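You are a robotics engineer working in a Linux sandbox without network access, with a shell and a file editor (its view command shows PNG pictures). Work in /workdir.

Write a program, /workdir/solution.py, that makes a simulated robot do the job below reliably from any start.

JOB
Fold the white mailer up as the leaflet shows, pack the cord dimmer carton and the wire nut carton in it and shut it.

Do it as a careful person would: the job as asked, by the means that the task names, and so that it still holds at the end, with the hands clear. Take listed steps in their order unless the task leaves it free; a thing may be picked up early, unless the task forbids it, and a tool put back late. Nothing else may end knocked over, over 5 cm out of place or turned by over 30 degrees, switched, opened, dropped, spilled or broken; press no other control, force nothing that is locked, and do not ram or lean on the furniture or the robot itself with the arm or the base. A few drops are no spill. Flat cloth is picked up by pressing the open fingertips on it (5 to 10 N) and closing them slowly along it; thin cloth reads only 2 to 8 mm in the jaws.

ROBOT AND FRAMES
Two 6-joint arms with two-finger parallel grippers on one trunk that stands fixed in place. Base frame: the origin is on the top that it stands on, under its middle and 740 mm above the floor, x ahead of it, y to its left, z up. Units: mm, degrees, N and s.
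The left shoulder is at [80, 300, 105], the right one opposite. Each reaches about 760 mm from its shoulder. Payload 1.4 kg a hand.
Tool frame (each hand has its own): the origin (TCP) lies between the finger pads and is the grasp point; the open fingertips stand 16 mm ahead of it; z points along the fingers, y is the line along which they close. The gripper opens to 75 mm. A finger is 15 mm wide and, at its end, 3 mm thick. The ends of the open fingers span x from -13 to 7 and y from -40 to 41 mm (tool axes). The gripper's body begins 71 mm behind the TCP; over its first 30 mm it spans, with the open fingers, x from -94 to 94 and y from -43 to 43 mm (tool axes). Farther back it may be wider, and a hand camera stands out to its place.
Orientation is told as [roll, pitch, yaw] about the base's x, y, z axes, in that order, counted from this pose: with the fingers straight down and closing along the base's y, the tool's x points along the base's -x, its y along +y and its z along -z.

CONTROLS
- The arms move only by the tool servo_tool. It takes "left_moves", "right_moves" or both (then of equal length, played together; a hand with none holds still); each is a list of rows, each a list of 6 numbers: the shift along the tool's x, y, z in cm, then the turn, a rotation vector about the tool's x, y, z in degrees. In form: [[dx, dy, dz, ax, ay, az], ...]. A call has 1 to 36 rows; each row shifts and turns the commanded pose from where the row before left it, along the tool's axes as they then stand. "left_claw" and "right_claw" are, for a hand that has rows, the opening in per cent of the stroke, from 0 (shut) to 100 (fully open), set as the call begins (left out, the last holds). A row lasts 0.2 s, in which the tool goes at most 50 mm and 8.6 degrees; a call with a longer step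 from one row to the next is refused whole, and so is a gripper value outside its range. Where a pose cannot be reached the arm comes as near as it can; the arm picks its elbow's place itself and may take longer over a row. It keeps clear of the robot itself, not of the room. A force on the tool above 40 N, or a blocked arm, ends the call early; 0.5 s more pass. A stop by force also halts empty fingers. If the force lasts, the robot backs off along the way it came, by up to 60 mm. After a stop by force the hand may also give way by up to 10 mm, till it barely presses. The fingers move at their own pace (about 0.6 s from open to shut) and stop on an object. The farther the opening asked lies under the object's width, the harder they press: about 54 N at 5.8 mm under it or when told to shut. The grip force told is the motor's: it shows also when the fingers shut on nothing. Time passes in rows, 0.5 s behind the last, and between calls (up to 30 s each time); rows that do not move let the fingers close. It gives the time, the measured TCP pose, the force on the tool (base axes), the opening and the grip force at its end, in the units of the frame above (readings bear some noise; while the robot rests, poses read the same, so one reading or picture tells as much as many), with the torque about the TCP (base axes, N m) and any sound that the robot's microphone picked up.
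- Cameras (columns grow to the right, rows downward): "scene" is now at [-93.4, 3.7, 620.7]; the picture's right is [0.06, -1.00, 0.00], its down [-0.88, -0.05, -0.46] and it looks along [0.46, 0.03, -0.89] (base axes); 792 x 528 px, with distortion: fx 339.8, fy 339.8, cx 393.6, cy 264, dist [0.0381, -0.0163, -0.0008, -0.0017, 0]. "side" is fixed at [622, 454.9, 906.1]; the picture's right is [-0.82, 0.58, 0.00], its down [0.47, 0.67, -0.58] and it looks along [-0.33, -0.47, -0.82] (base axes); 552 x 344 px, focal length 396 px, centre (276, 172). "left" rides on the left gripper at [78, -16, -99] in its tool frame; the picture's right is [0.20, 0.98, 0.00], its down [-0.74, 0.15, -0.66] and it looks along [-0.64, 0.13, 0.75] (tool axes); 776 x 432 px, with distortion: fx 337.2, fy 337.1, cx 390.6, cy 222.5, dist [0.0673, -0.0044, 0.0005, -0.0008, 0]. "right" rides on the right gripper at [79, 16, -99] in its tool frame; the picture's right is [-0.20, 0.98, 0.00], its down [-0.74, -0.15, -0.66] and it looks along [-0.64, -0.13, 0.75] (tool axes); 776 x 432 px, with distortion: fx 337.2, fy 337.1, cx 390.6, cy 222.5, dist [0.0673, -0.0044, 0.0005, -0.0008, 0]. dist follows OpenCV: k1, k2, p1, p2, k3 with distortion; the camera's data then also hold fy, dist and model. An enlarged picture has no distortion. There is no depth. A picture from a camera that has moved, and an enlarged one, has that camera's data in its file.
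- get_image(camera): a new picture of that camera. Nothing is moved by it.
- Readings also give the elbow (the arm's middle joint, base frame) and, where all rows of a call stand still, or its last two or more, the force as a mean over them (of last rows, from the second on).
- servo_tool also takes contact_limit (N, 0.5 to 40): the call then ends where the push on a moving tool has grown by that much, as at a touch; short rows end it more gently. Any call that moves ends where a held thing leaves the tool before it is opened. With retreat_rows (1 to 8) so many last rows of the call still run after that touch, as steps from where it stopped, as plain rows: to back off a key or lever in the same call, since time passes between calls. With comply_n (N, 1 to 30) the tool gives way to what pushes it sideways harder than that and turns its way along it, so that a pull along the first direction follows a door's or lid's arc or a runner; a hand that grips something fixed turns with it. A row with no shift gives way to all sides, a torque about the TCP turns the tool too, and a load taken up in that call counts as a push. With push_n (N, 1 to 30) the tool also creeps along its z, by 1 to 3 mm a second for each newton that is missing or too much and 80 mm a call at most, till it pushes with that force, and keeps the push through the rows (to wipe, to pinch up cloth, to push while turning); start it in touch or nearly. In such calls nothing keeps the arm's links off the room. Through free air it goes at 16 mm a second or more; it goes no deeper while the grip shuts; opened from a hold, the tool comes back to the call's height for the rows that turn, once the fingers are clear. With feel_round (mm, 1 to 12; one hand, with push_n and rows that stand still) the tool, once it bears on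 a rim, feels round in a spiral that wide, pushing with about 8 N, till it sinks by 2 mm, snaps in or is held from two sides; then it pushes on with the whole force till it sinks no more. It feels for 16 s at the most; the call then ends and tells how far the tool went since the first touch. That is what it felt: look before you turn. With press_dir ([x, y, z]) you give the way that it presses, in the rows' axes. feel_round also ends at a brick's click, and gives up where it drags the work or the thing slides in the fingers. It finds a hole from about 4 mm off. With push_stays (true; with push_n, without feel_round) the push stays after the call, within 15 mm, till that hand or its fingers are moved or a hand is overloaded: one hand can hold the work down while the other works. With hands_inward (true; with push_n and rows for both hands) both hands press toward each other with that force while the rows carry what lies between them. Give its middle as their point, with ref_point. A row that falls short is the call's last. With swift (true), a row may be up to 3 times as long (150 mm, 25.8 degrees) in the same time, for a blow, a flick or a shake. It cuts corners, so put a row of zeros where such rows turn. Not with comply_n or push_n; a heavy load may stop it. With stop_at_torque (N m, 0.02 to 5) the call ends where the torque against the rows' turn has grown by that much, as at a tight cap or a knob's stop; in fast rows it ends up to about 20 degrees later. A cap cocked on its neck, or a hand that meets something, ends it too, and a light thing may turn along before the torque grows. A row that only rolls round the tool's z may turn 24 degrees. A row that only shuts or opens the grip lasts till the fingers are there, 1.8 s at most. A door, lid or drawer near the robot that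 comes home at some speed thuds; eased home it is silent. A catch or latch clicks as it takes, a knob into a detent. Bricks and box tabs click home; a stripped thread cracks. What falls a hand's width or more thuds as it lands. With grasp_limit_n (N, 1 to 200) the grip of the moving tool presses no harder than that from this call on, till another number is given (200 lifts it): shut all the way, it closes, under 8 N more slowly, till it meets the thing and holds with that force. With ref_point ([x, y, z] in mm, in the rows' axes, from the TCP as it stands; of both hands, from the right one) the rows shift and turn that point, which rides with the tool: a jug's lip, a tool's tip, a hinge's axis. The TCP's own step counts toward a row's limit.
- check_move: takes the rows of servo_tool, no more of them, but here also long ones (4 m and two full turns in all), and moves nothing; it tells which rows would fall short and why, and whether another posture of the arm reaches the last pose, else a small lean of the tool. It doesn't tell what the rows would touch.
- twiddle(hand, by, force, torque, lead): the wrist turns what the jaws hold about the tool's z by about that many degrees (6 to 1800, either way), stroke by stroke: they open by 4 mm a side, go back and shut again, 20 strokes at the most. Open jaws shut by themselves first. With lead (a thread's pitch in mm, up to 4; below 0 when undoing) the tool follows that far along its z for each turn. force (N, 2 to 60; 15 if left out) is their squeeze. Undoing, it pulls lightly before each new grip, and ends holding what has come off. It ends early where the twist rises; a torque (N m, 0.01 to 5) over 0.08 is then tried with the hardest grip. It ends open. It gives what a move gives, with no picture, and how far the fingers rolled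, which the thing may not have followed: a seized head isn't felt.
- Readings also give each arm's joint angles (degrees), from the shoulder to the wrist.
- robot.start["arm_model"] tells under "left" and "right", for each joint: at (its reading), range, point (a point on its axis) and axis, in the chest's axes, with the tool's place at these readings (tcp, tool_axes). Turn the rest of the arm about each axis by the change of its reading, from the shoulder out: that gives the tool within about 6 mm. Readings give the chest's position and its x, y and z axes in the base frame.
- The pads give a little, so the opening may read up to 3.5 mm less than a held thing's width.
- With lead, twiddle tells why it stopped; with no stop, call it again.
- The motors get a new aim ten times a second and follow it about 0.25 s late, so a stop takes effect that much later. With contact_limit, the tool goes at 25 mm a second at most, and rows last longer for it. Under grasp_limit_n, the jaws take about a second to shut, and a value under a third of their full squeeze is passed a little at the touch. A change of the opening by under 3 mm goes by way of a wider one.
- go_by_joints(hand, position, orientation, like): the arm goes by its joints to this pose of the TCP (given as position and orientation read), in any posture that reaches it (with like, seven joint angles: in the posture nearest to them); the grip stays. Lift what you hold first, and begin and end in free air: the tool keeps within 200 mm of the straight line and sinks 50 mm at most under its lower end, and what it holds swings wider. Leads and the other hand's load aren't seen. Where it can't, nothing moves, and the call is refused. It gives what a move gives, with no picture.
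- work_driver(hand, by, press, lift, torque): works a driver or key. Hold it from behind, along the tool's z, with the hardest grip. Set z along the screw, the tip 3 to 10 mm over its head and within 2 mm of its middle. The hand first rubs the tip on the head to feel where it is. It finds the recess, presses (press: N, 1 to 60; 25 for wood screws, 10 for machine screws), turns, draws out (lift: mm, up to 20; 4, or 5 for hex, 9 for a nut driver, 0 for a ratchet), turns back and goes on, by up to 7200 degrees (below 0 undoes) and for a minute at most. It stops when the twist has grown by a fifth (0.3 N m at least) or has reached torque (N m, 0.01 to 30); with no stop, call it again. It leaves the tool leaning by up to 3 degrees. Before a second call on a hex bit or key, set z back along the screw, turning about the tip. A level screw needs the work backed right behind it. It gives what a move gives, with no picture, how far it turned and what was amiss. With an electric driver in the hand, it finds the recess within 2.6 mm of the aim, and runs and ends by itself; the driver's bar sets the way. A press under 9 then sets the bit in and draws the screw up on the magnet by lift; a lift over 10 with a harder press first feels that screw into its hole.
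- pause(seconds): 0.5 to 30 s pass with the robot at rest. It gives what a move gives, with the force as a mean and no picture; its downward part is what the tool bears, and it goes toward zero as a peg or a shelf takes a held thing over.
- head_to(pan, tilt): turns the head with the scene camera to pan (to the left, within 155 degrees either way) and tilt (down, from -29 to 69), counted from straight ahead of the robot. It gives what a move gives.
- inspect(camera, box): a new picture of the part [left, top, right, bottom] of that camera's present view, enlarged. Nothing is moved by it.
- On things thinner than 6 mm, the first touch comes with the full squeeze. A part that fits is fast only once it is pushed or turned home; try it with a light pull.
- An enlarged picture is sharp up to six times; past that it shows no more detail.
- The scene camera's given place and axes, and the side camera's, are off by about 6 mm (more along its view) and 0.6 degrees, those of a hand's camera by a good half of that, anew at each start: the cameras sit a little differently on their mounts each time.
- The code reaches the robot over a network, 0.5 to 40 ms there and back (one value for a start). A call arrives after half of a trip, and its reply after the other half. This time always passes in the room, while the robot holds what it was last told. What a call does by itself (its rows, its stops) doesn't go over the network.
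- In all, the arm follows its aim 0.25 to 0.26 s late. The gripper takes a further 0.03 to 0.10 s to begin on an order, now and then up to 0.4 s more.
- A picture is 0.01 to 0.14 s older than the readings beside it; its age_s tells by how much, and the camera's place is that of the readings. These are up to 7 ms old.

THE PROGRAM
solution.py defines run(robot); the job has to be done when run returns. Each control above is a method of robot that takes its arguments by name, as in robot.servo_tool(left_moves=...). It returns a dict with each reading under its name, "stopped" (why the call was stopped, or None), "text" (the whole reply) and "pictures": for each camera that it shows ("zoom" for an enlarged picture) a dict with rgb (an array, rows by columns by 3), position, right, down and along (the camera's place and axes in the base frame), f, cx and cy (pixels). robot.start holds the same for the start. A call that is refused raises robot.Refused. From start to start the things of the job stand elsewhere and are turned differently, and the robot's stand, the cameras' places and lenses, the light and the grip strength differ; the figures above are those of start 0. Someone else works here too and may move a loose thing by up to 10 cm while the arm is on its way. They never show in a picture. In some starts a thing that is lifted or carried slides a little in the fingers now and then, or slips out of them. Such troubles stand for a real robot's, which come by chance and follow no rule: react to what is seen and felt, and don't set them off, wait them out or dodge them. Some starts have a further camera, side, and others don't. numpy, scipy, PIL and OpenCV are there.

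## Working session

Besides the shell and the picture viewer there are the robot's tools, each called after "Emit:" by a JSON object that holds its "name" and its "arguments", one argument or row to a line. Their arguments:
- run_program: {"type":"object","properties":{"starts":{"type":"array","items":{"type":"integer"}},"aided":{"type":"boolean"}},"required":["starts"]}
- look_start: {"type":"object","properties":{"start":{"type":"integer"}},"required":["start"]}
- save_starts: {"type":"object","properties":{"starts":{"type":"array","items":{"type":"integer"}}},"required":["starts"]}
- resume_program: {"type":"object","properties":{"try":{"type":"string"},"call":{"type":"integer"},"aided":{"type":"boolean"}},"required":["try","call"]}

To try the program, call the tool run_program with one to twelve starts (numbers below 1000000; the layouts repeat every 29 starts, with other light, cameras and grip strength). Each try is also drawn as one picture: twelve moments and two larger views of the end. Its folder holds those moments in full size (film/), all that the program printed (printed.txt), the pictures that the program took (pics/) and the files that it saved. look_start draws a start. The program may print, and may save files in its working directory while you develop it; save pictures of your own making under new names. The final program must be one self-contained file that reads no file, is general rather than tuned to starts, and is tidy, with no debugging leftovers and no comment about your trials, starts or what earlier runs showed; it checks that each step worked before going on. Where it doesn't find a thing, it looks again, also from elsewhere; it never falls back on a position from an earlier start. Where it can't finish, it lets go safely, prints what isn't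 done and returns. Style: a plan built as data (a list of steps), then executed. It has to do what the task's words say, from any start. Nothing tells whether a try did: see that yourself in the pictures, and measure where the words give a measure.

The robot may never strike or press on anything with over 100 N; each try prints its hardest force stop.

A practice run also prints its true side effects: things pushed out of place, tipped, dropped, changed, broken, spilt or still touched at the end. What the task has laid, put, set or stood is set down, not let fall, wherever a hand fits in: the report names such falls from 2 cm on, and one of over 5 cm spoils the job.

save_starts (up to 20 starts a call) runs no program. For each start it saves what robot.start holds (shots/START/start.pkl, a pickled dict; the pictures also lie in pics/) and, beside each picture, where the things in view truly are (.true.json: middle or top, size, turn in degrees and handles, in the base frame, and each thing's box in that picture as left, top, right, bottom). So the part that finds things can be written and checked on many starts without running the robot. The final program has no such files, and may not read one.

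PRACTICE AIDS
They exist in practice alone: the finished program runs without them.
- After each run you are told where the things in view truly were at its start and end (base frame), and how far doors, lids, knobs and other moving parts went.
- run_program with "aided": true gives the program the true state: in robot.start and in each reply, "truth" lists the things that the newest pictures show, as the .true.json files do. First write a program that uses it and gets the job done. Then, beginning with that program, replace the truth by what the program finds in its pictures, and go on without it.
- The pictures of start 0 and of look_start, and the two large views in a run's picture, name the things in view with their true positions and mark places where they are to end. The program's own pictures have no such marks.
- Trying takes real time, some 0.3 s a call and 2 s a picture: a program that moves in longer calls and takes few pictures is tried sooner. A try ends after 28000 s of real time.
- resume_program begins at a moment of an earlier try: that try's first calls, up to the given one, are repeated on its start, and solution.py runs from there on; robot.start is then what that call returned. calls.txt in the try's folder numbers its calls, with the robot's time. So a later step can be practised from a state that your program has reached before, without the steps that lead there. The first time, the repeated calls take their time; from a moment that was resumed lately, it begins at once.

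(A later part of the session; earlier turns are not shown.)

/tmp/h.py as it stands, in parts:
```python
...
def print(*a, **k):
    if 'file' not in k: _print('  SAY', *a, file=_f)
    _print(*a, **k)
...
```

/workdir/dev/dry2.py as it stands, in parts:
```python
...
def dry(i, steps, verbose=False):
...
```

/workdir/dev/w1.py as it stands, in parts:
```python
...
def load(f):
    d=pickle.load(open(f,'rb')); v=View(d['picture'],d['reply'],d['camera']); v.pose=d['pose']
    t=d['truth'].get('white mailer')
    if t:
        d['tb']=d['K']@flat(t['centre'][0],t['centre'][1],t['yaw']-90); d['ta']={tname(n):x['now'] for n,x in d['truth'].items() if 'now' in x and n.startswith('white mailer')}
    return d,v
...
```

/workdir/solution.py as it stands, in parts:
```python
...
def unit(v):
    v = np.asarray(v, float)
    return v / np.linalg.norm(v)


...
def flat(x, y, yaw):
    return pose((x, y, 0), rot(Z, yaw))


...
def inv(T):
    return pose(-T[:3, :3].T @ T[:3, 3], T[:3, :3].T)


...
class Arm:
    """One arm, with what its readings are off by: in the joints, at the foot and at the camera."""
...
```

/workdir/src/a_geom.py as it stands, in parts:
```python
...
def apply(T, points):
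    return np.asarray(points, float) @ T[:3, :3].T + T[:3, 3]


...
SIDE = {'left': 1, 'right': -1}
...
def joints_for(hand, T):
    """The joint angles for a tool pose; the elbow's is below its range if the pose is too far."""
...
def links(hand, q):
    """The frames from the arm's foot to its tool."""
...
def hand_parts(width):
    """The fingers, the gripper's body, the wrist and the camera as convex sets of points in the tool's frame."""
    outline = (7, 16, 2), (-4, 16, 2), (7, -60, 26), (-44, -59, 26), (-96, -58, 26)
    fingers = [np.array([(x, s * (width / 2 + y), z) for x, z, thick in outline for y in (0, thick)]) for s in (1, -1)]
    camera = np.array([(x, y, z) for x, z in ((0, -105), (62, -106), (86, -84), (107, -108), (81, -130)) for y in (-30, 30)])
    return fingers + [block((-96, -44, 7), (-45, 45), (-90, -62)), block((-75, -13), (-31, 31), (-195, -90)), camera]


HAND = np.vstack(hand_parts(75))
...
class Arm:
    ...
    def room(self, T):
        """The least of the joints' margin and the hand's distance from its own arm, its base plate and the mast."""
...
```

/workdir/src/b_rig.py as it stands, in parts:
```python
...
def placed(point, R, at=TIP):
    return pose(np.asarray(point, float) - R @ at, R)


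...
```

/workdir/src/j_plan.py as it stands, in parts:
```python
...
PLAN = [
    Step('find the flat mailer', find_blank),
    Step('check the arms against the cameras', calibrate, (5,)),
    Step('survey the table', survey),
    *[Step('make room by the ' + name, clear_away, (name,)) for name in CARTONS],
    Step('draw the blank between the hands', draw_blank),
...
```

```bash
cd /workdir && cat src/d_see.py src/e_cal.py
```

```text
# ---------------------------------------------------------------- pictures

SLANTS = 12


class View:
    """A picture, its camera's pose, and which of its pixels are not covered by the robot."""

    def __init__(self, picture, reply, camera='scene'):
        self.lens, self.rgb = picture, picture['rgb'].astype('f4')
        axes = np.column_stack([picture['right'], picture['down'], picture['along']])
        self.pose = pose(picture['position'], Rotation.from_matrix(axes).as_matrix())
        self.sight = camera, self.pose, read_pose(reply, camera) if camera in SIDE else None
        self.free = np.ones(self.rgb.shape[:2], 'f4')
        cube = block(*[(-42, 42)] * 3)
        solids = [np.vstack([cube * [1, 1, .5] + 20 * Z, cube / 2 + np.multiply(MAST[1], .75)])]
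        for hand in SIDE:
            frames = links(hand, joints_for(hand, read_pose(reply, hand)))
            solids += [apply(frames[-1], part) for part in hand_parts(reply[hand + '_width'])]
            spine = [frames[0][:3, 3] * [1, 1, .3]] + [F[:3, 3] for F in frames[1:5]]
            solids += [np.vstack([a + cube, b + cube]) for a, b in zip(spine, spine[1:])]
        for solid in solids:
            if apply(inv(self.pose), solid)[:, 2].min() > 15:
                cv2.fillConvexPoly(self.free, cv2.convexHull(self.project(solid).astype('i4')), 0)
        self.free = cv2.erode(self.free, np.ones((7, 7)), borderValue=0)
        smooth = cv2.GaussianBlur(self.rgb, (0, 0), 0.8)
        (red, green, blue), self.tone = np.moveaxis(smooth, -1, 0), np.log(smooth + 50)
        self.blue, self.green, self.pale = blue / np.percentile(blue, 98), green, blue / (red + 12)
        self.rosy = red * (blue + 8) / (green + 8) ** 2

    def project(self, points, camera=None):
        d = apply(inv(self.pose if camera is None else camera), points)
        x, y = np.moveaxis(d[..., :2] / np.maximum(d[..., 2:], 5), -1, 0)
        k1, k2, p1, p2, k3 = self.lens.get('dist', np.zeros(5))
        r2 = np.minimum(x * x + y * y, 3.5)
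        gain = 1 + k1 * r2 + k2 * r2 ** 2 + k3 * r2 ** 3
        u = x * gain + 2 * p1 * x * y + p2 * (r2 + 2 * x * x)
        v = y * gain + p1 * (r2 + 2 * y * y) + 2 * p2 * x * y
        f = self.lens['f']
        return np.stack([f * u + self.lens['cx'], self.lens.get('fy', f) * v + self.lens['cy']], -1)

    @cached_property
    def edge_distances(self):
        """For each slant, how many pixels it is to the nearest edge of about that slant."""
        (du, dv), soft = ([cv2.Sobel(image, -1, *order, scale=125) for order in ((1, 0), (0, 1))]
                          for image in (self.tone, cv2.GaussianBlur(self.tone, (0, 0), 5)))
        sharp = np.maximum(np.hypot(du, dv) - np.hypot(*soft), 0)
        du, dv = (np.take_along_axis(d * sharp / (np.hypot(du, dv) + 1e-6), sharp.argmax(2)[..., None], 2)[..., 0]
                  for d in (du, dv))
        edges = (cv2.Canny(du.astype('i2'), dv.astype('i2'), 16, 30, L2gradient=True) > 0) & (self.free > 0)
        slant = np.arctan2(du, -dv)
        return np.array([cv2.distanceTransform(1 - (edges & (np.cos(2 * (slant - a)) > 0.8)).astype('u1'), cv2.DIST_L2, 5)
                         for a in np.arange(SLANTS) * np.pi / SLANTS])

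    def wood(self):
        """The paleness and the brightness of the table top."""
        wooden = (abs(self.pale - 0.56) < 0.17) & (self.green > 80) & (self.free > 0)
        return (np.median(self.pale[wooden]), np.median(self.green[wooden])) if wooden.any() else (0.6, 150)

    def card(self):
        """How much each pixel looks like white card, from 0 to 1."""
        pale, bright = self.wood()
        return np.clip((self.pale - pale - 0.05) / 0.1, 0, 1) * np.clip((self.green / bright - 0.55) / 0.2, 0, 1)

    def bare(self):
        """Which pixels show the bare table top."""
        pale, bright = self.wood()
        brown = self.green * (1 - self.pale) > 0.45 * bright * (1 - pale)
        return brown & (abs(self.pale - pale) < 0.16) & (abs(self.rosy - 0.92) < 0.16)

    def tinted(self, colour):
        """How much each pixel looks red or blue, from 0 to 1."""
        if colour == 'red':
            return np.clip((self.rosy - 1.1) / 0.2, 0, 1) * (self.pale < 0.85)
        return np.clip((self.pale / self.wood()[0] - 1.85) / 0.3, 0, 1)

    def from_above(self, image, centre, span, step):
        """The image laid on the level plane through `centre`, zero where the robot covers it. Rows run along y."""
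        offsets = np.arange(-(span // step), span // step + 1) * step
        grid = np.stack([*np.meshgrid(offsets, offsets), np.zeros((len(offsets),) * 2)], -1) + centre
        return sample(image * self.free, self.project(grid))


def sample(image, uv):
    return cv2.remap(image.astype('f4'), uv[..., 0].astype('f4'), uv[..., 1].astype('f4'), cv2.INTER_LINEAR)


def search(view, likeness, faces, guess, yaws, radius, step, height=0):
    """The level pose near `guess` at which these faces, each with its expected likeness, best match the picture."""
    eye, centre = view.pose[:3, 3], np.r_[guess[:2, 3], height]
    size = max(np.linalg.norm(points, axis=1).max() for points, _ in faces) * 1.5 + 8 * step
    half, reach = int(size // step), int(radius // step)
    alike, unlike = (view.from_above(image, centre, (half + reach) * step, step) for image in (likeness, 1 - likeness))
    best = (-np.inf, None)
    for yaw in yaws:
        stencil = np.zeros((2 * half + 1,) * 2, 'f4')
        for points, value in faces:
            P = apply(guess @ flat(0, 0, yaw), points)
            P = eye + (P - eye) * (eye[2] - height) / np.maximum(eye[2] - P[:, 2:], 20) - centre
            hull = cv2.convexHull(((P[:, :2] / step + half) * 16).astype('i4'))
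            cv2.fillConvexPoly(stencil, hull, value, shift=4)
        ring = cv2.dilate(abs(stencil), cv2.getStructuringElement(cv2.MORPH_ELLIPSE, (15, 15))) * (stencil == 0)
        match = cv2.matchTemplate(alike, stencil - ring, cv2.TM_CCORR) - cv2.matchTemplate(unlike, stencil, cv2.TM_CCORR)
        _, score, _, at = cv2.minMaxLoc(match / abs(stencil).sum())
        if score > best[0]:
            best = score, flat(*(np.subtract(at, reach) * step), 0) @ guess @ flat(0, 0, yaw)
    return best


def card_faces(angles):
    return [(apply(F, [(*p, 1.5) for p in PANELS[name][3]]), 1) for name, F in folded(angles).items()]


def carton_faces(length, width, height):
    """A carton is coloured all over, but for its lettering and a white stripe along its top."""
    ends = -length / 2, length / 2
    return [(block(ends, (-width / 2, width / 2), (0, height)), 1),
            (block(np.multiply(ends, 0.8), (-0.15 * width, 0.35 * width), [height]), 0.4),
            (block(ends, (-width / 2, -0.3 * width), [height]), 0)]


SLABS = [np.vstack([np.insert(ConvexHull(outline).equations, 2, 0, 1), (0, 0, 1, -3), (0, 0, -1, 0)])
         for *_, outline in PANELS.values()]


def panel_rims(spacing=4.5):
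    """Points along the cut edges and the crease of each panel, on both faces:
    the panel's number, the point, the outward direction there, and whether it is on the crease."""
    rims = []
    for k, (parent, hinge, axis, outline) in enumerate(PANELS.values()):
        corners = np.array([(x, y, 0) for x, y in outline])
        for a, b in zip(corners, np.roll(corners, -1, 0)):
            out, count = unit(np.cross(b - a, Z)), max(round(np.linalg.norm(b - a) / spacing), 1)
            out *= np.sign(out @ (a - corners.mean(0)))
            hinged = bool(parent) and abs(out @ axis) < 0.01 and abs(out @ (a - (*hinge, 0))) < 0.01
            for p in a + np.outer((np.arange(count) + 0.5) / count, b - a):
                joined = any((planes @ (*(p + out / 2 + Z), 1)).max() < 0 for planes in SLABS)
                notched = abs(p[:2]).min() < 12 and abs(p[:2]).max() > 110
                if hinged or not (joined or notched):
                    rims += [(k, p + z * Z, out, hinged) for z in (0, 3)]
    return [np.array(column) for column in zip(*rims)]


RIMS = panel_rims()


def each(frames, points):
    """Each point moved by its own frame."""
    return np.einsum('nij,nj->ni', frames[:, :3, :3], points) + frames[:, :3, 3]


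def open_rims(eye, angles, faces=(0, 3)):
    """The edges that the folded card shows to an eye given in its frame: panel numbers, points, outward directions."""
    panel, points, out, hinged = (column[np.isin(RIMS[1][:, 2], faces)] for column in RIMS)
    frames = np.array(list(folded(angles).values()))
    fold = np.radians([angles.get(name, 0) for name in PANELS])[panel]
    inner, half = points[:, 2:] > 0, fold[:, None] / 2
    ridge = out * np.sin(half) - Z * np.cos(half)
    on_crease = points * [1, 1, 0] + 1.5 * (Z + np.where(inner, -ridge / np.cos(half), ridge))
    points, hidden = np.where(hinged[:, None], on_crease, points), hinged & (fold < 0.95)
    places = each(frames[panel], points)
    for F, planes in zip(frames, SLABS):
        planes = planes @ inv(F) + (0, 0, 0, 0.5)
        near, far = planes[:, :3] @ places.T + planes[:, 3:], (planes[:, :3] @ eye + planes[:, 3])[:, None]
        t = near / (near - far + 1e-9)
        hidden |= np.where(far < near, t, 0).max(0) < np.where(far < near, 1, t).min(0)
    return panel[~hidden], points[~hidden], out[~hidden]


def edge_match(view, box, angles, blur, shifts=np.zeros((1, 3)), below=np.inf, every=1):
    """For each shift of the box, how well its edges (those below some height) lie on edges of the picture."""
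    panel, points, out = open_rims(apply(inv(box), view.pose[:3, 3]), angles)
    frames = placed_panels(box, angles)[panel]
    points, ahead = each(frames, points), each(frames, points + np.cross(out, Z))
    points, ahead = (P[points[:, 2] < below][::every] for P in (points, ahead))
    du, dv = (view.project(ahead) - view.project(points)).T
    slant = np.round(np.arctan2(dv, du) / np.pi * SLANTS).astype(int) % SLANTS
    u, v = np.moveaxis(np.clip(view.project(points + shifts[:, None]) + 0.5, 0, np.subtract(view.free.shape[::-1], 1)), -1, 0)
    u, v, scale = u.astype(int), v.astype(int), view.lens['f'] / gap(view.pose, box)[0]
    return ((np.exp(-(view.edge_distances[slant, v, u] / (blur * scale)) ** 2) - 0.4) * view.free[v, u]).sum(1)


def shift_onto_edges(view, box, angles, radius, step, yaws, **options):
    """The level pose near `box` at which the card's edges best match the picture's."""
    steps = np.arange(-(radius // step), radius // step + 1) * step
    shifts = block(steps, steps, [0])
    scores = np.array([edge_match(view, box @ flat(0, 0, yaw), angles, step, shifts, **options) for yaw in yaws])
    row, column = np.unravel_index(scores.argmax(), scores.shape)
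    return pose(shifts[column]) @ box @ flat(0, 0, yaws[row])


def fold_onto_edges(view, box, angles, crease, low, high):
    """The angle of this crease at which the card's edges best match the picture's."""
    lever = max(abs(np.cross(apply(F, [(*p, 0) for p in PANELS[name][3]]) - apply(hinge, (*PANELS[crease][1], 0)),
                             hinge[:3, :3] @ PANELS[crease][2])).max()
                for hinge in [folded(angles)[crease]] for name, F in folded(angles).items() if crease in lineage(name))
    for blur in (2.5, 1.2):
        step = np.degrees(blur / lever)
        options = np.arange(low, high + step / 2, step)
        best = options[np.argmax([edge_match(view, box, {**angles, crease: a}, blur)[0] for a in options])]
        low, high = best - 2 * step, best + 2 * step
    return best


def find_edges(view, uv, normals, reach, white):
    """Along each normal, where the picture changes most (if `white`, from card to darker or browner), and how sharply."""
    offsets = np.arange(-reach - 1.5, reach + 1.51, 0.5)
    places = uv[:, None] + normals[:, None] * offsets[:, None]
    blue, pale, tone, free = (sample(image, places) for image in (view.blue, view.pale, view.tone, view.free))
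    if white:
        change = np.maximum(blue[:, :-4] - blue[:, 4:], 1.2 * (pale[:, :-4] - pale[:, 4:]))
    else:
        change = abs(tone[:, :-4] - tone[:, 4:]).max(2)
    change *= (free[:, :-4] > 0.99) & (free[:, 4:] > 0.99)
    a, b, c, offsets = change[:, :-2], change[:, 1:-1], change[:, 2:], offsets[3:-3]
    merit = b * (b >= np.maximum(a, c))
    k = np.argmax((merit if white else merit ** 0.3) * np.exp(-0.5 * (offsets / (1.2 * reach)) ** 2), 1)
    a, b, c, merit = (values[np.arange(len(uv)), k] for values in (a, b, c, merit))
    found = offsets[k] + 0.5 * np.clip(0.5 * (a - c) / np.minimum(a - 2 * b + c, -1e-6), -1, 1)
    return uv + normals * found[:, None], merit


def trace(view, state, spread, reaches, white=False):
    """Fits the numbers x of state(x) = (camera, box, angles) to the card's edges in the picture.
    Gives them, their covariance, and for each edge point in view whether the picture has an edge there."""
    x, spread = np.zeros(len(spread)), np.asarray(spread, float)
    for reach in reaches:
        camera, box, angles = state(x)
        panel, points, out = open_rims(apply(inv(box), camera[:3, 3]), angles, (3,) if white else (0, 3))
        frames = placed_panels(box, angles)[panel]
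        uv, along, outward = (view.project(each(frames, points + d), camera) for d in (0, np.cross(out, Z), out))
        normals = (along - uv) @ [[0, -1], [1, 0]]
        normals *= np.sign((normals * (outward - uv)).sum(1))[:, None] / (np.hypot(*normals.T)[:, None] + 1e-9)
        shown = sample(view.free, uv[None])[0] > 0.99
        if shown.sum() < 20:
            return x, np.diag(spread ** 2), np.zeros(1, bool)
        panel, points, normals = panel[shown], points[shown], normals[shown]
        edges, sharpness = find_edges(view, uv[shown], normals, reach, white)

        def misfit(x):
            camera, box, angles = state(x)
            off = ((view.project(each(placed_panels(box, angles)[panel], points), camera) - edges) * normals).sum(1)
            return np.r_[off * (sharpness > 0.06), x / spread * reach / 4]

        fit = least_squares(misfit, x, loss='cauchy', f_scale=reach / 4, x_scale=spread, max_nfev=12)
        x = fit.x
    on_edge = (sharpness > 0.06) & (abs(fit.fun[:len(panel)]) < reach / 2)
    return x, np.linalg.inv(fit.jac.T @ fit.jac + np.diag(1 / spread ** 2)), on_edge


# ---------------------------------------------------------------- calibration on the flat blank

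ERROR_SPREAD = np.repeat([2, 2, 5, .8, 3, .3] * 2 + [9, .6], 3)


class Calibration:
    """Finds what the arms' readings and the cameras' poses are off by, from pictures of the flat blank."""

    def __init__(self, arms):
        self.arms, self.scene = arms, np.zeros(6)
        self.sightings, self.blanks = [], []

    def camera(self, name, told, reading):
        """The true pose of a camera, from the pose told for it and the reading of its hand."""
        if name in SIDE:
            return self.arms[name].true(reading) @ inv(reading) @ told @ twist(self.arms[name].errors[2])
        return pose(told[:3, 3]) @ twist(self.scene) @ pose(R=told[:3, :3])

    def add(self, view):
        """Keeps the camera's pose against the newest blank; tells whether the picture shows that well."""
        guess = flat(*self.blanks[-1])
        for blank in (guess, search(view, view.card(), card_faces({}), guess, range(-6, 7, 2), 40, 4)[1]):
            first = inv(blank) @ view.pose
            x, cov, on_edge = trace(view, lambda x: (first @ twist(x), np.eye(4), {}), [20] * 3 + [5] * 3,
                                    (28, 16, 8, 4, 2), white=True)
            if on_edge.sum() > 50 and on_edge.mean() > 0.75:
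                noise = np.diag([.3] * 3 + [.07] * 3) ** 2 * (1 if view.sight[0] in SIDE else 0.1)
                weights = np.linalg.inv(np.linalg.cholesky(cov + noise))
                self.sightings.append((view.sight, len(self.blanks) - 1, first @ twist(x), weights))
                return True
        return False

    def solve(self):
        """Fits all errors at once; tells how many pictures from each camera agree with them."""
        def misfit(x):
            self.arms['left'].errors, self.arms['right'].errors = x[:36].reshape(2, 3, 6)
            self.scene, self.blanks = x[36:42], list(x[42:].reshape(-1, 3))
            return np.ravel([weights @ untwist(inv(flat(*self.blanks[k]) @ seen) @ self.camera(*sight))
                             for sight, k, seen, weights in self.sightings])

        x = np.r_[np.zeros(42), np.ravel(self.blanks)]
        prior, first = 1 / np.r_[ERROR_SPREAD, np.full(len(x) - 42, 50)] ** 2, x.copy()
        for tolerance in (100, 30, 10, 5, 3, 3):
            off = misfit(x)
            slope = np.array([misfit(x + 1e-4 * e) - off for e in np.eye(len(x))]).T / 1e-4
            trust = np.repeat(1 / (1 + (off.reshape(-1, 6) ** 2).mean(1) / tolerance ** 2) ** 2, 6)
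            x = x - np.linalg.solve(slope.T * trust @ slope + np.diag(prior), slope.T * trust @ off + prior * (x - first))
        agree = abs(misfit(x).reshape(-1, 6)).max(1) < 7
        return Counter(sight[0] for (sight, *_), good in zip(self.sightings, agree) if good)


def viewpoints(arm, blank, count, seed):
    """A round of poses, as unlike each other as can be, from which the hand's camera sees the blank."""
    def safe(T, height=42, room=8):
        points = apply(T, HAND)
        return (points[:, 2].min() > height and points[:, 0].min() > 20 and points[:, 1].max() < 560 - 100 * (height > 40)
                and arm.room(T) > room and min(distance(points, a, b) for a, b in zip(other, other[1:])) > 125)

    random, options = np.random.default_rng(seed), []
    home, idle = parked(arm.hand, 45), OTHER[arm.hand]
    other = [F[:3, 3] for F in links(idle, joints_for(idle, parked(idle, 45)))]
    for _ in range(2500):
        azimuth, spin, tilt, x, y, height = random.uniform((0, 0, 0, -130, -90, 45), (360, 360, 58, 90, 90, 110))
        R = leaning(azimuth, tilt, spin)
        eye, along = R @ (78, 0, -115) + height * Z, R @ (-.64, 0, .75)
        T = placed(apply(blank, (x, y, height)) - (eye - along * eye[2] / along[2]), R)
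        if along[2] < -0.5 and safe(T):
            options.append(T)
    joints = np.array([arm.joints(T) for T in [home] + options]) * [1, 1, 1, 1, 1, .4]
    tour, novelty = [home, home], np.linalg.norm(joints[1:] - joints[0], axis=1)
    while len(tour) < count + 2 and novelty.max(initial=0) > 0:
        k = novelty.argmax()
        T, novelty[k] = options[k], 0
        legs = [arm.between(A, T) + arm.between(T, B) for A, B in zip(tour, tour[1:])]
        detours = [len(leg) - len(arm.between(A, B)) for leg, A, B in zip(legs, tour, tour[1:])]
        fits = (i for i in np.argsort(detours)[:2] if all(safe(P, 30, 0) for P in legs[i]))
        for i in itertools.islice(fits, 1):
            tour.insert(i + 1, T)
            novelty = np.minimum(novelty, np.linalg.norm(joints[1:] - joints[k + 1], axis=1))
    return tour[1:-1]
```

```bash
cd /workdir && cat > dev/l3.py <<'E'
import sys
sys.argv=['x']
src=open('/workdir/dev/dry2.py').read().split("if __name__")[0]
exec(src)
f=dry(0,PLAN[:-1])
pickle.dump(f.track,open('/tmp/track.pkl','wb'))
from collections import OrderedDict
R=OrderedDict()
for h,T,w,step in f.track:
    if h!='left': continue
    fr=links(h,joints_for(h,T))
    pts=apply(T,np.vstack(hand_parts(w)))
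    sp=np.array([F[:3,3] for F in fr[1:5]]+[apply(fr[3],(-75,0,74))])
    r=R.setdefault(step,[-1e9,-1e9,-1e9,-1e9])
    r[0]=max(r[0],pts[:,1].max()); r[1]=max(r[1],sp[:,1].max()+35)
    low=np.vstack([pts,sp+[35,0,0]]); low=low[(low[:,2]<300)&(low[:,1]>50)]
    r[2]=max(r[2],low[:,0].max(initial=0))
for k,v in R.items(): print('%-42s handY %.0f linkY %.0f maxX(y>50,z<300) %.0f'%(k,*v[:3]))
E
time python3 dev/l3.py 2>&1 | grep -v margin | tail -40
python3 - <<'E'
exec(open('/workdir/dev/L.py').read())
s=pickle.load(open('/workdir/shots/3/start.pkl','rb'))
def back(cam,uv,z=0):
    p=s['pictures'][cam]; K=np.array([[p['f'],0,p['cx']],[0,p.get('fy',p['f']),p['cy']],[0,0,1]])
    n=cv2.undistortPoints(np.array([[uv]],float),K,np.array(p.get('dist',np.zeros(5)),float))[0,0]
    d=np.array(p['right'])*n[0]+np.array(p['down'])*n[1]+np.array(p['along']); o=np.array(p['position'])
    return (o+d*(z-o[2])/d[2]).round()
print('scene left edge',back('scene',(72,110)),back('scene',(40,340)),back('scene',(78,75)))
print('right edge',back('scene',(598,455)),back('scene',(330,95)))
print('shirt',back('scene',(228,148)),back('scene',(262,125)),back('scene',(193,130)))
print('leaflet foot',back('scene',(276,341)),back('scene',(176,405)),back('scene',(198,213)),'top',back('scene',(97,326),265),back('scene',(35,149),265))
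print('other stand',back('scene',(68,97)),back('scene',(148,88)))
print('left cam wall',back('left',(1460-792,0)),back('left',(1320-792,215)))
print('side wall',back('side',(888-792,600-528)),back('side',(893-792,545-528)))
print(s['left_position'],s['left_elbow'])
E
```

```text
layout 0 [172.   8.] 11 [array([195., 359.]), array([ 300., -334.])]
   put cord [283.  -1.] 90
survey the table                           handY 486 linkY 438 maxX(y>50,z<300) 474
draw the blank between the hands           handY 466 linkY 437 maxX(y>50,z<300) 383
break the crease of the front wall         handY 473 linkY 427 maxX(y>50,z<300) 473
raise the front wall and the back wall     handY 407 linkY 448 maxX(y>50,z<300) 547
turn the box round                         handY 407 linkY 410 maxX(y>50,z<300) 560
stand the front wall upright               handY 407 linkY 395 maxX(y>50,z<300) 318
fold the left back ear in                  handY 407 linkY 385 maxX(y>50,z<300) 507
fold the left front ear in                 handY 407 linkY 376 maxX(y>50,z<300) 414
fold the right back ear in                 handY 407 linkY 372 maxX(y>50,z<300) 390
fold the right front ear in                handY 407 linkY 372 maxX(y>50,z<300) 390
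roll the left side wall in                 handY 426 linkY 439 maxX(y>50,z<300) 435
roll the right side wall in                handY 407 linkY 372 maxX(y>50,z<300) 466
pack the cord dimmer carton                handY 467 linkY 372 maxX(y>50,z<300) 376
crease the wings of the lid                handY 407 linkY 407 maxX(y>50,z<300) 474
fold the left wing square                  handY 407 linkY 372 maxX(y>50,z<300) 469
fold the right wing square                 handY 407 linkY 372 maxX(y>50,z<300) 435
fold the flap                              handY 407 linkY 443 maxX(y>50,z<300) 414
shut the lid                               handY 407 linkY 377 maxX(y>50,z<300) 375
scene left edge [1358.  442.    0.] [459. 459.   0.] [1618.  434.    0.]
right edge [-167. -365.    0.] [1091. -361.    0.]
shirt [931.  21.   0.] [1009.  -99.    0.] [1072.  102.    0.]
leaflet foot [255.  54.   0.] [215. 238.   0.] [686. 141.   0.] top [220. 196. 265.] [638. 293. 265.]
other stand [1457.  459.    0.] [1408.  209.    0.]
left cam wall [320. 440.   0.] [477. 439.   0.]
side wall [1095.  455.    0.] [1449.  463.    0.]
[396.3, 299.3, 130.6] [191.1, 299.9, 344.2]
real	0m6.084s
user	0m6.113s
sys	0m0.120s
```

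```bash
cd /workdir
cat > dev/l3b.py <<'E'
exec(open('/workdir/dev/L.py').read())
track=pickle.load(open('/tmp/track.pkl','rb'))
s=pickle.load(open('/workdir/shots/3/start.pkl','rb'))
def ray(cam,uv):
    p=s['pictures'][cam]; K=np.array([[p['f'],0,p['cx']],[0,p.get('fy',p['f']),p['cy']],[0,0,1]])
    n=cv2.undistortPoints(np.array([[uv]],float),K,np.array(p.get('dist',np.zeros(5)),float))[0,0]
    return np.array(p['position']),unit(np.array(p['right'])*n[0]+np.array(p['down'])*n[1]+np.array(p['along']))
def tri(a,b):
    (o1,d1),(o2,d2)=ray('scene',a),ray('side',np.subtract(b,(792,528)))
    t=np.linalg.lstsq(np.column_stack([d1,-d2]),o2-o1,rcond=None)[0]; return (o1+d1*t[0]+o2+d2*t[1])/2
L=flat(431,191,13)
for a,b in (((97,326),(930,791)),((35,149),(891,638)),((276,341),(1021,801)),((176,405),(947,833))):
    print(apply(inv(L),tri(a,b)).round())
# how far must it go
face=np.array([(u,-96.5+v*np.sin(np.radians(27)),v*np.cos(np.radians(27))) for u in np.linspace(-210,210,22) for v in np.linspace(0,297,16)]+[(u,w,1) for u in np.linspace(-210,210,22) for w in np.linspace(-96,96,8)])
P={}
for h,T,w,step in track:
    if step.startswith(('survey','draw','make')): continue
    fr=links(h,joints_for(h,T)); sp=[F[:3,3] for F in fr[2:5]]
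    sp=np.vstack([np.linspace(a,b,6) for a,b in zip(sp,sp[1:])]+[apply(fr[3],[(-75,0,74)])])
    P.setdefault(step,[]).append((apply(T,np.vstack(hand_parts(w))),sp,h,T))
from scipy.spatial import cKDTree
for d in (260,300,340,380):
    tree=cKDTree(apply(L@flat(d,0,0),face))
    print(d,{k[:14]:round(min(min(tree.query(a)[0].min(),tree.query(b)[0].min()-38) for a,b,*_ in v)) for k,v in P.items() if min(min(tree.query(a)[0].min(),tree.query(b)[0].min()-38) for a,b,*_ in v)<70})
for k,v in P.items():
    ys=np.array([max(a[:,1].max(),b[:,1].max()+35) for a,b,h,T in v if h=='left']); Ts=[T for a,b,h,T in v if h=='left']
    if len(ys) and ys.max()>415: print(k,len(ys),[(i,int(ys[i]),Ts[i][:3,3].round().astype(int).tolist()) for i in np.nonzero(ys>415)[0]][::2])
E
python3 dev/l3b.py; cat dev/sim.py | head -70
```

```text
[-219.   51.  278.]
[185.  53. 283.]
[-224.  -92.   39.]
[-220.   90.   33.]
260 {'break the crea': 21, 'raise the fron': -35, 'turn the box r': 43, 'fold the left ': 8, 'roll the right': 7, 'crease the win': 1, 'fold the right': 46}
300 {'break the crea': 60, 'raise the fron': -15, 'turn the box r': 62, 'fold the left ': 45, 'roll the right': 44, 'crease the win': 38}
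340 {'raise the fron': 13}
380 {'raise the fron': 51}
break the crease of the front wall 40 [(np.int64(0), 472, [230, 431, 167]), (np.int64(2), 451, [276, 396, 165]), (np.int64(4), 422, [317, 347, 157])]
raise the front wall and the back wall 115 [(np.int64(65), 432, [180, 88, 111]), (np.int64(67), 429, [197, 81, 117])]
roll the left side wall in 119 [(np.int64(11), 422, [269, 261, 74]), (np.int64(13), 433, [274, 256, 46]), (np.int64(15), 427, [275, 251, 19])]
pack the cord dimmer carton 56 [(np.int64(3), 419, [255, 315, 145]), (np.int64(5), 444, [230, 341, 108]), (np.int64(7), 467, [196, 358, 76]), (np.int64(9), 467, [196, 358, 43]), (np.int64(11), 467, [196, 358, 21]), (np.int64(13), 467, [196, 358, 21]), (np.int64(15), 449, [220, 339, 46])]
fold the flap 55 [(np.int64(24), 419, [280, 60, 192]), (np.int64(26), 441, [275, 60, 188]), (np.int64(28), 442, [287, 61, 186]), (np.int64(30), 428, [301, 61, 182]), (np.int64(33), 417, [308, 61, 179]), (np.int64(35), 420, [310, 61, 186])]
for f in ('a_geom','b_rig','c_card'): exec(open('/workdir/src/%s.py'%f).read())
from scipy.spatial import ConvexHull, cKDTree
import itertools
np.set_printoptions(precision=1,suppress=True,linewidth=170)
def box(x0,x1,y0,y1,z0,z1): return np.array(list(itertools.product((x0,x1),(y0,y1),(z0,z1))),float)
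def cyl(a,b,r,n=10):
    a,b=np.array(a,float),np.array(b,float); t=unit(b-a); u=unit(np.cross(t,[.3,.5,.81])); v=np.cross(t,u)
    return np.array([p+r*(np.cos(k)*u+np.sin(k)*v) for p in (a,b) for k in np.arange(n)*2*np.pi/n])
FING=[[(7,16,2),(-4,16,2),(7,-12,7),(-29,-12,7)],[(7,-12,7),(-29,-12,7),(7,-42,17),(-56,-42,17)],[(7,-42,17),(-56,-42,17),(7,-60,26),(-96,-58,26)]]
def parts(h,w):
    P={}
    for s,n in ((1,'f+'),(-1,'f-')):
        for k,F in enumerate(FING): P[n+str(k)]=np.array([(x,s*(w/2+y),z) for x,z,t in F for y in (0,t)],float)
    P['body']=box(-96,7,-43,43,-90,-62); P['wrist']=cyl((-44,0,-90),(-44,0,-195),31)
    cy=-16*SIDE[h]; P['stalk']=cyl((0,0,-105),(80,cy,-108),7,6); P['cam']=cyl((74,cy+1,-95),(94,cy-3,-118),17,8)
    return P
def sample(V,d):
    H=ConvexHull(V); out=[]
    for s in H.simplices:
        a,b,c=V[s]; n=int(max(np.linalg.norm(b-a),np.linalg.norm(c-a),np.linalg.norm(c-b))/d)+1
        out+=[a+(b-a)*i/n+(c-a)*j/n for i in range(n+1) for j in range(n+1-i)]
    out=np.array(out); _,i=np.unique(np.round(out/(d*.8)),axis=0,return_index=True)
    return np.vstack([V,out[i]])
_c={}
def cloud(h,w):
    k=(h,round(w))
    if k not in _c:
        P=parts(h,w); S={n:sample(V,3.5 if n[-1]=='0' else 7) for n,V in P.items()}
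        _c[k]=(np.vstack(list(S.values())),np.array([n for n,v in S.items() for _ in v]))
    return _c[k]
def armpts(h,T):
    F=links(h,joints_for(h,T)); o=[f[:3,3] for f in F]
    return np.vstack([np.linspace(o[1],o[2],10),np.linspace(o[2],o[3],10),np.linspace(o[3],o[4],4),apply(F[3],np.linspace((0,0,74),(-75,0,80),5)),apply(F[3],np.linspace((-40,0,20),(-60,0,-20),2))])
PL={}
for n,(_,_,_,o) in PANELS.items():
    o=np.array(o,float); E=ConvexHull(o).equations; PL[n]=E
def pdist(n,F,P):
    q=apply(inv(F),P); d=(q[:,:2]@PL[n][:,:2].T+PL[n][:,2]).max(1); z=abs(q[:,2]-1.5)-1.5
    return np.where((d>0)&(z>0),np.hypot(d,z),np.maximum(d,z))
def clear(h,T,w,M,ang,skip=(),tips=(),other=None):
    """smallest clearances: dict name->(mm,part). tips: panels that the finger ends may touch"""
    P,N=cloud(h,w); tipm=(P[:,2]>-13); P=apply(T,P); out={}; A=armpts(h,T)
    for n,F in folded(ang).items():
        if n in skip: continue
        d=pdist(n,M@F,P)
        if n in tips: d=d+tipm*50
        i=d.argmin(); out[n]=(d[i],N[i]); da=pdist(n,M@F,A).min()-36
        if da<d[i]: out[n]=(da,'arm')
    z=P[:,2]+tipm*50; i=z.argmin(); out['table']=(z[i],N[i])
    Q=np.vstack([P,A]); r=np.r_[np.zeros(len(P)),np.full(len(A),36)]
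    out['mast']=((np.hypot(Q[:,0]+np.maximum(Q[:,2]-60,0)*.15,Q[:,1])-np.where(Q[:,2]<90,50,22)-r).min()-15,'')
    out['joints']=(Arm(h).margin(T),'')
    if other is not None:
        oh='left' if h=='right' else 'right'; P2=apply(other[0],cloud(oh,other[1])[0][::2]); A2=armpts(oh,other[0])
        t=cKDTree(P2); out['hand']=(min(t.query(P[::3])[0].min(),t.query(A)[0].min()-36,cKDTree(P).query(A2)[0].min()-36,cKDTree(A).query(A2)[0].min()-80)-10,'')
    return out
def worst(c,n=3): return ' '.join('%s:%.0f%s'%(k,v[0],'/'+v[1] if v[1] else '') for k,v in sorted(c.items(),key=lambda kv:kv[1][0])[:n])
def shapes(M,ang,hands):
    S=[]
    for n,F in folded(ang).items():
        o=np.array(PANELS[n][3],float); S.append((apply(M@F,np.vstack([np.c_[o,np.full(len(o),z)] for z in (0,3)])),(235,235,235)))
    for h,(T,w) in hands.items():
        col=(220,130,90) if h=='left' else (90,120,230)
        S+=[(apply(T,V),col) for V in parts(h,w).values()]
        o=[f[:3,3] for f in links(h,joints_for(h,T))]; S+=[(cyl(o[k],o[k+1],28),col) for k in (1,2,3)]; S.append((cyl(*apply(links(h,joints_for(h,T))[3],[(0,0,74),(-95,0,74)]),30),col))
    S.append((cyl((0,0,0),(0,0,60),50),(90,90,90))); S.append((cyl((0,0,60),(-40,0,330),18),(90,90,90)))
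    return S
def render(S,az,el,c,sc=1.0,size=(420,340)):
    W,H=size; d=-np.array([np.cos(np.radians(el))*np.cos(np.radians(az)),np.cos(np.radians(el))*np.sin(np.radians(az)),np.sin(np.radians(el))]); r=unit(np.cross(d,Z)); u=np.cross(d,r); R=np.array([r,u,d])
    img=np.full((H,W,3),(120,160,190),'u1'); zb=np.full((H,W),1e9); yy,xx=np.mgrid[:H,:W]
```

```bash
cd /workdir && cat dev/h.py dev/ed.py dev/stop.py
```

```text
# ======== development harness ========
import pickle, glob, os, time, traceback
np.set_printoptions(precision=1, suppress=True, linewidth=200)
USE_TRUTH = False
STOP_AFTER = FORCE = None
os.makedirs('views', exist_ok=True)
_f = open('log.txt', 'w', buffering=1); _S = dict(n=0, step='', truth={}, K=np.eye(4), job=None)
def log(*a): print(*a, file=_f)
def short(n): return ''.join(w[:2] for w in n.split())
def tname(n): return n[13:].replace(' wall top', ' top').replace('lid wing', 'wing').replace(' wall', '').replace('tuck ', '')
def tangles(): return {tname(n): t['now'] for n, t in _S['truth'].items() if 'now' in t and n.startswith('white mailer')}
def tbox():
    t = _S['truth'].get('white mailer'); return t and flat(t['centre'][0], t['centre'][1], t['yaw'] - 90)
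def tstr():
    t = _S['truth'].get('white mailer')
    if not t: return ''
    return 'M(%d %d %d %d t%d) ' % (*t['centre'], t['yaw'] - 90, t['tilt']) + ' '.join('%s=%.0f' % (short(n), a) for n, a in tangles().items() if abs(a) > 2.5 and abs(a - _S.get('shown', {}).get(n, 0)) > 2)
class Spy:
    def __init__(s, robot): s.r, s.start, s.Refused = robot, robot.start, robot.Refused; s.note(robot.start)
    def note(s, r):
        for t in r.get('truth') or []:
            o = _S['truth'].get(t['name'])
            if o and 'size' in t and 'centre' in t and 'inside' not in t['name'] and np.linalg.norm(np.subtract(o['centre'], t['centre'])) > 12 and t['name'] != 'white mailer': log('   MOVED', t['name'], o['centre'], t['centre'], t.get('yaw'), t.get('tilt'))
            _S['truth'][t['name']] = t
    def __getattr__(s, n):
        def f(**k):
            r = getattr(s.r, n)(**k); s.note(r); _S['last'] = r
            if n in ('servo_tool', 'go_by_joints', 'pause'):
                fr = [x for x in traceback.extract_stack()[:-1] if x.name not in ('go', 'travel', 'go_both', 'grip', 'play', 'reach', 'steer', 'wait', 'both', 'pinch', 'release', '__enter__', '__exit__', 'f', 'anchor', 'park')][-1]
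                _S['pend'] = (fr.name, fr.line[:38], [h for h in SIDE if h + '_moves' in k or k.get('hand') == h], n)
                t = ' | '.join(l for l in r['text'].split('\n') if l and not l.startswith(('t:', 'left_', 'right_', 'chest', 'head', 'truth')) and 'joints allow' not in l and not l.startswith('stops so far'))[:300]
                if t: log('   TEXT', t)
            return r
        return f
def after(self):
    if 'pend' not in _S: return
    name, src, hands, n = _S.pop('pend'); o = '%6.1f %-38s' % (self.reply['t'], src if n != 'go_by_joints' else 'ANCHOR')
    for h in hands:
        B = inv(self.box); T, C = B @ self.now(h), B @ self.goal(h)
        o += ' %s %s lag%s F%.0f w%.1f' % (h[0], apply(T, TIP).round().astype(int), (apply(T, TIP) - apply(C, TIP)).round().astype(int), np.linalg.norm(self.reply[h + '_ft_force']), self.width(h))
    log(o, tstr()); _S['shown'] = {**_S.get('shown', {}), **{n: a for n, a in tangles().items() if abs(a - _S.get('shown', {}).get(n, 0)) > 2}}
def wrap(cls, name):
    old = getattr(cls, name)
    def f(self, *a, **k):
        try: return old(self, *a, **k)
        finally: after(self)
    setattr(cls, name, f)
for _n in ('play', 'wait', 'anchor'): wrap(Rig, _n)
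def keep(job, view, tag, **more):
    _S['n'] += 1
    pickle.dump(dict(picture=view.lens, reply={k: v for k, v in job.reply.items() if k not in ('pictures', 'truth')}, camera=view.sight[0], pose=view.pose, truth=dict(_S['truth']), K=_S['K'], box=job.box, angles=dict(job.angles), step=_S['step'], **more), open('views/%03d_%s.pkl' % (_S['n'], tag), 'wb'))
def verdict(job, tag):
    T = tbox(); o = '  %s box(%.1f %.1f %.1f)' % (tag, *job.box[:2, 3], yaw_of(job.box))
    if T is not None:
        d = untwist(inv(_S['K'] @ T) @ job.box); A = tangles()
        o += ' err(%.1f %.1f %.1f) ' % tuple(d[[0, 1, 5]]) + ' '.join('%s=%.0f/%.0f' % (short(n), job.angles[n], a) for n, a in A.items() if abs(job.angles[n] - a) > 2.5)
    else: o += ' '.join(' %s=%.0f' % (short(n), a) for n, a in job.angles.items() if abs(a) > 2)
    log(o)
_look, _cv, _confirm, _spot = Job.look, Job.close_view, Job.confirm, Job.spot
def cv(self, *a, **k):
    v = _cv(self, *a, **k); keep(self, v, _S.get('why', 'x'), expected=_S.get('expected')); return v
def look(self, expected=(), *a, **k):
    _S['why'], _S['expected'] = 'look', dict(expected); c = time.process_time()
    if USE_TRUTH and (self.angles or expected):
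        self.view(); old = self.box, Counter(self.angles); dict.update(self.angles, expected); self.close_view(); self.angles = Counter({n: a for n, a in tangles().items() if abs(a) > 1}); self.box = _S['K'] @ tbox(); r = None
    else:
        r = _look(self, expected, *a, **k)
    if not any(self.angles.values()) and tbox() is not None: _S['K'] = self.box @ inv(tbox())
    verdict(self, 'LOOK cpu%.1f' % (time.process_time() - c)); return r
def confirm(self, *a, **k):
    _S['why'], _S['expected'] = 'confirm', None
    if USE_TRUTH:
        self.close_view()
        if np.greater(gap(_S['K'] @ tbox(), self.box), (9, 4)).any(): raise Trouble('the mailer was moved')
    else: return _confirm(self, *a, **k)
def spot(self, view, name, guess, radius):
    P = _spot(self, view, name, guess, radius); t = _S['truth'].get(name); keep(self, view, 'spot', name=name, guess=guess)
    log('  SPOT', view.sight[0], name[:4], None if P is None else (P[:3, 3].round(), round(yaw_of(P))), t and ((_S['K'] @ pose(t['centre']))[:3, 3].round(), t['yaw'])); return P
Job.look, Job.close_view, Job.confirm, Job.spot = look, cv, confirm, spot
_solve = Calibration.solve
def solve(self):
    r = _solve(self); log('  CAL', dict(r), 'of', dict(Counter(s[0][0] for s in self.sightings)), 'scene', self.scene, *[self.arms[h].errors[0] for h in SIDE]); return r
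Calibration.solve = solve
_perform = perform
def perform(job, step, *a):
    k = PLAN.index(step); _S['step'] = step.what
    if k < _S.get('first', 0): return
    if STOP_AFTER is not None and k > STOP_AFTER: raise Stuck('dev stop')
    state = {n: v for n, v in job.__dict__.items() if n not in ('robot', 'reply', 'wide')}
    pickle.dump((k, job.reply['t'], job.reply['left_position'], job.reply['right_position']), open('views/key_%02d.pkl' % k, 'wb'))
    pickle.dump((_S['K'], {h: job.arm[h].errors for h in SIDE}, job.calibration.scene, job.calibration.sightings, job.calibration.blanks, {n: v for n, v in state.items() if n not in ('arm', 'calibration')}), open('views/state_%02d.pkl' % k, 'wb'))
    log('STEP %d %s t=%.1f' % (k, step.what, job.reply['t'])); _S['shown'] = {}
    try: return _perform(job, step, *a)
    except Exception as e: log('  EXC', repr(e), traceback.format_exc()[-700:] if not isinstance(e, (Stuck, Trouble)) else ''); raise
_print = print
def print(*a, **k):
    if 'file' not in k: _print('  SAY', *a, file=_f)
    _print(*a, **k)
_init = Job.__init__
def init(self, robot):
    _init(self, Spy(robot)); r = robot.start
    if r['t'] > 0 and FORCE:
        _S['first'] = FORCE[1]
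        _S['K'], E, self.calibration.scene, self.calibration.sightings, self.calibration.blanks, st = pickle.load(open('/workdir/runs/%s/views/state_%02d.pkl' % FORCE[:2], 'rb'))
        for h in SIDE: self.arm[h].errors = E[h]
        st.pop('aim'); self.__dict__.update(st); self.view()
        if FORCE[2] is not None: self.look(FORCE[2]); self.look(FORCE[2])
    elif r['t'] > 0:
        for f in sorted(glob.glob('/workdir/runs/*/views/key_*.pkl'), reverse=True):
            k, t, L, R = pickle.load(open(f, 'rb'))
            if -0.3 < r['t'] - t < 6 and np.allclose(L, r['left_position'], atol=.6) and np.allclose(R, r['right_position'], atol=.6) and k == _S.setdefault('first', k):
                _S['K'], E, self.calibration.scene, self.calibration.sightings, self.calibration.blanks, st = pickle.load(open(f.replace('key_', 'state_'), 'rb'))
                for h in SIDE: self.arm[h].errors = E[h]
                self.__dict__.update(st); self.view(); log('restored', f); break
        else: raise SystemExit('no state')
Job.__init__ = init
def sub(f, a, b, n=1):
    s=open(f).read(); assert s.count(a)>=1, (f,a); open(f,'w').write(s.replace(a,b) if n==0 else s.replace(a,b,n))
def cut(f, a, b, new):
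    s=open(f).read(); i=s.index(a); j=s.index(b,i) if b else len(s); open(f,'w').write(s[:i]+new+s[j:])
A,B,C,D,E,F,G,H,I,J=['/workdir/src/'+n for n in 'a_geom.py b_rig.py c_card.py d_see.py e_cal.py f_job.py g_ready.py h_fold.py i_shut.py j_plan.py'.split()]
STOP_AFTER = 8
```

```bash
cd /workdir && cat > dev/l3c.py <<'E'
exec(open('/workdir/dev/L.py').read())
L=flat(431,191,13); UP=np.array([0,np.sin(np.radians(27)),np.cos(np.radians(27))])
def grip(u,v,a,s):
    z=X*np.cos(np.radians(a))-UP*np.sin(np.radians(a)); x=s*(X*np.sin(np.radians(a))+UP*np.cos(np.radians(a)))
    return placed(np.array([u,-96.5,0])+v*UP,np.column_stack([x,np.cross(z,x),z]))
for hand in SIDE:
    arm=Arm(hand)
    for u,v,a,s in [(-180,v,a,s) for v in (100,150,200,270) for a in (0,15,30,45) for s in (1,-1)]+[(u,270,a,s) for u in (-120,-60,0) for a in (45,60,75) for s in (1,-1)]:
        G=grip(u,v,a,s)
        if apply(G,HAND)[:,2].min()<15: continue
        ds=np.arange(-60,460,20); r=np.array([arm.room(L@flat(d,0,0)@G) for d in ds]); ok=ds[r>3]
        if len(ok)>12: print(hand,(u,v,a,s),''.join('#' if x>3 else '.' for x in r),ok.min(),ok.max())
E
python3 dev/l3c.py
```

```text
left (-180, 100, 30, -1) ########################## -60 440
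left (-180, 100, 45, -1) ########################## -60 440
left (-180, 150, 0, -1) ......#################### 60 440
left (-180, 150, 15, -1) ...####################### 0 440
left (-180, 150, 30, -1) .######################### -40 440
left (-180, 150, 45, -1) ########################## -60 440
left (-180, 200, 0, -1) ......#################### 60 440
left (-180, 200, 15, -1) ...####################### 0 440
left (-180, 200, 30, -1) .######################### -40 440
left (-180, 200, 45, -1) ########################## -60 440
left (-180, 270, 0, -1) .....##################### 40 440
left (-180, 270, 15, -1) ...####################### 0 440
left (-180, 270, 30, -1) ..######################## -20 440
left (-180, 270, 45, -1) ########################.. -60 400
left (-120, 270, 45, -1) #####################..... -60 340
left (-120, 270, 60, -1) #################......... -60 260
left (-60, 270, 45, -1) ##################........ -60 280
left (-60, 270, 60, -1) ##############............ -60 200
left (0, 270, 45, -1) ###############........... -60 220
right (-180, 100, 30, -1) ################.......... -60 240
right (-180, 150, 0, -1) #####################..... -60 340
right (-180, 150, 15, -1) ##################........ -60 280
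right (-180, 200, 0, -1) ####################...... -60 320
right (-180, 200, 15, -1) ################.......... -60 240
right (-180, 270, 0, -1) #################......... -60 260
```

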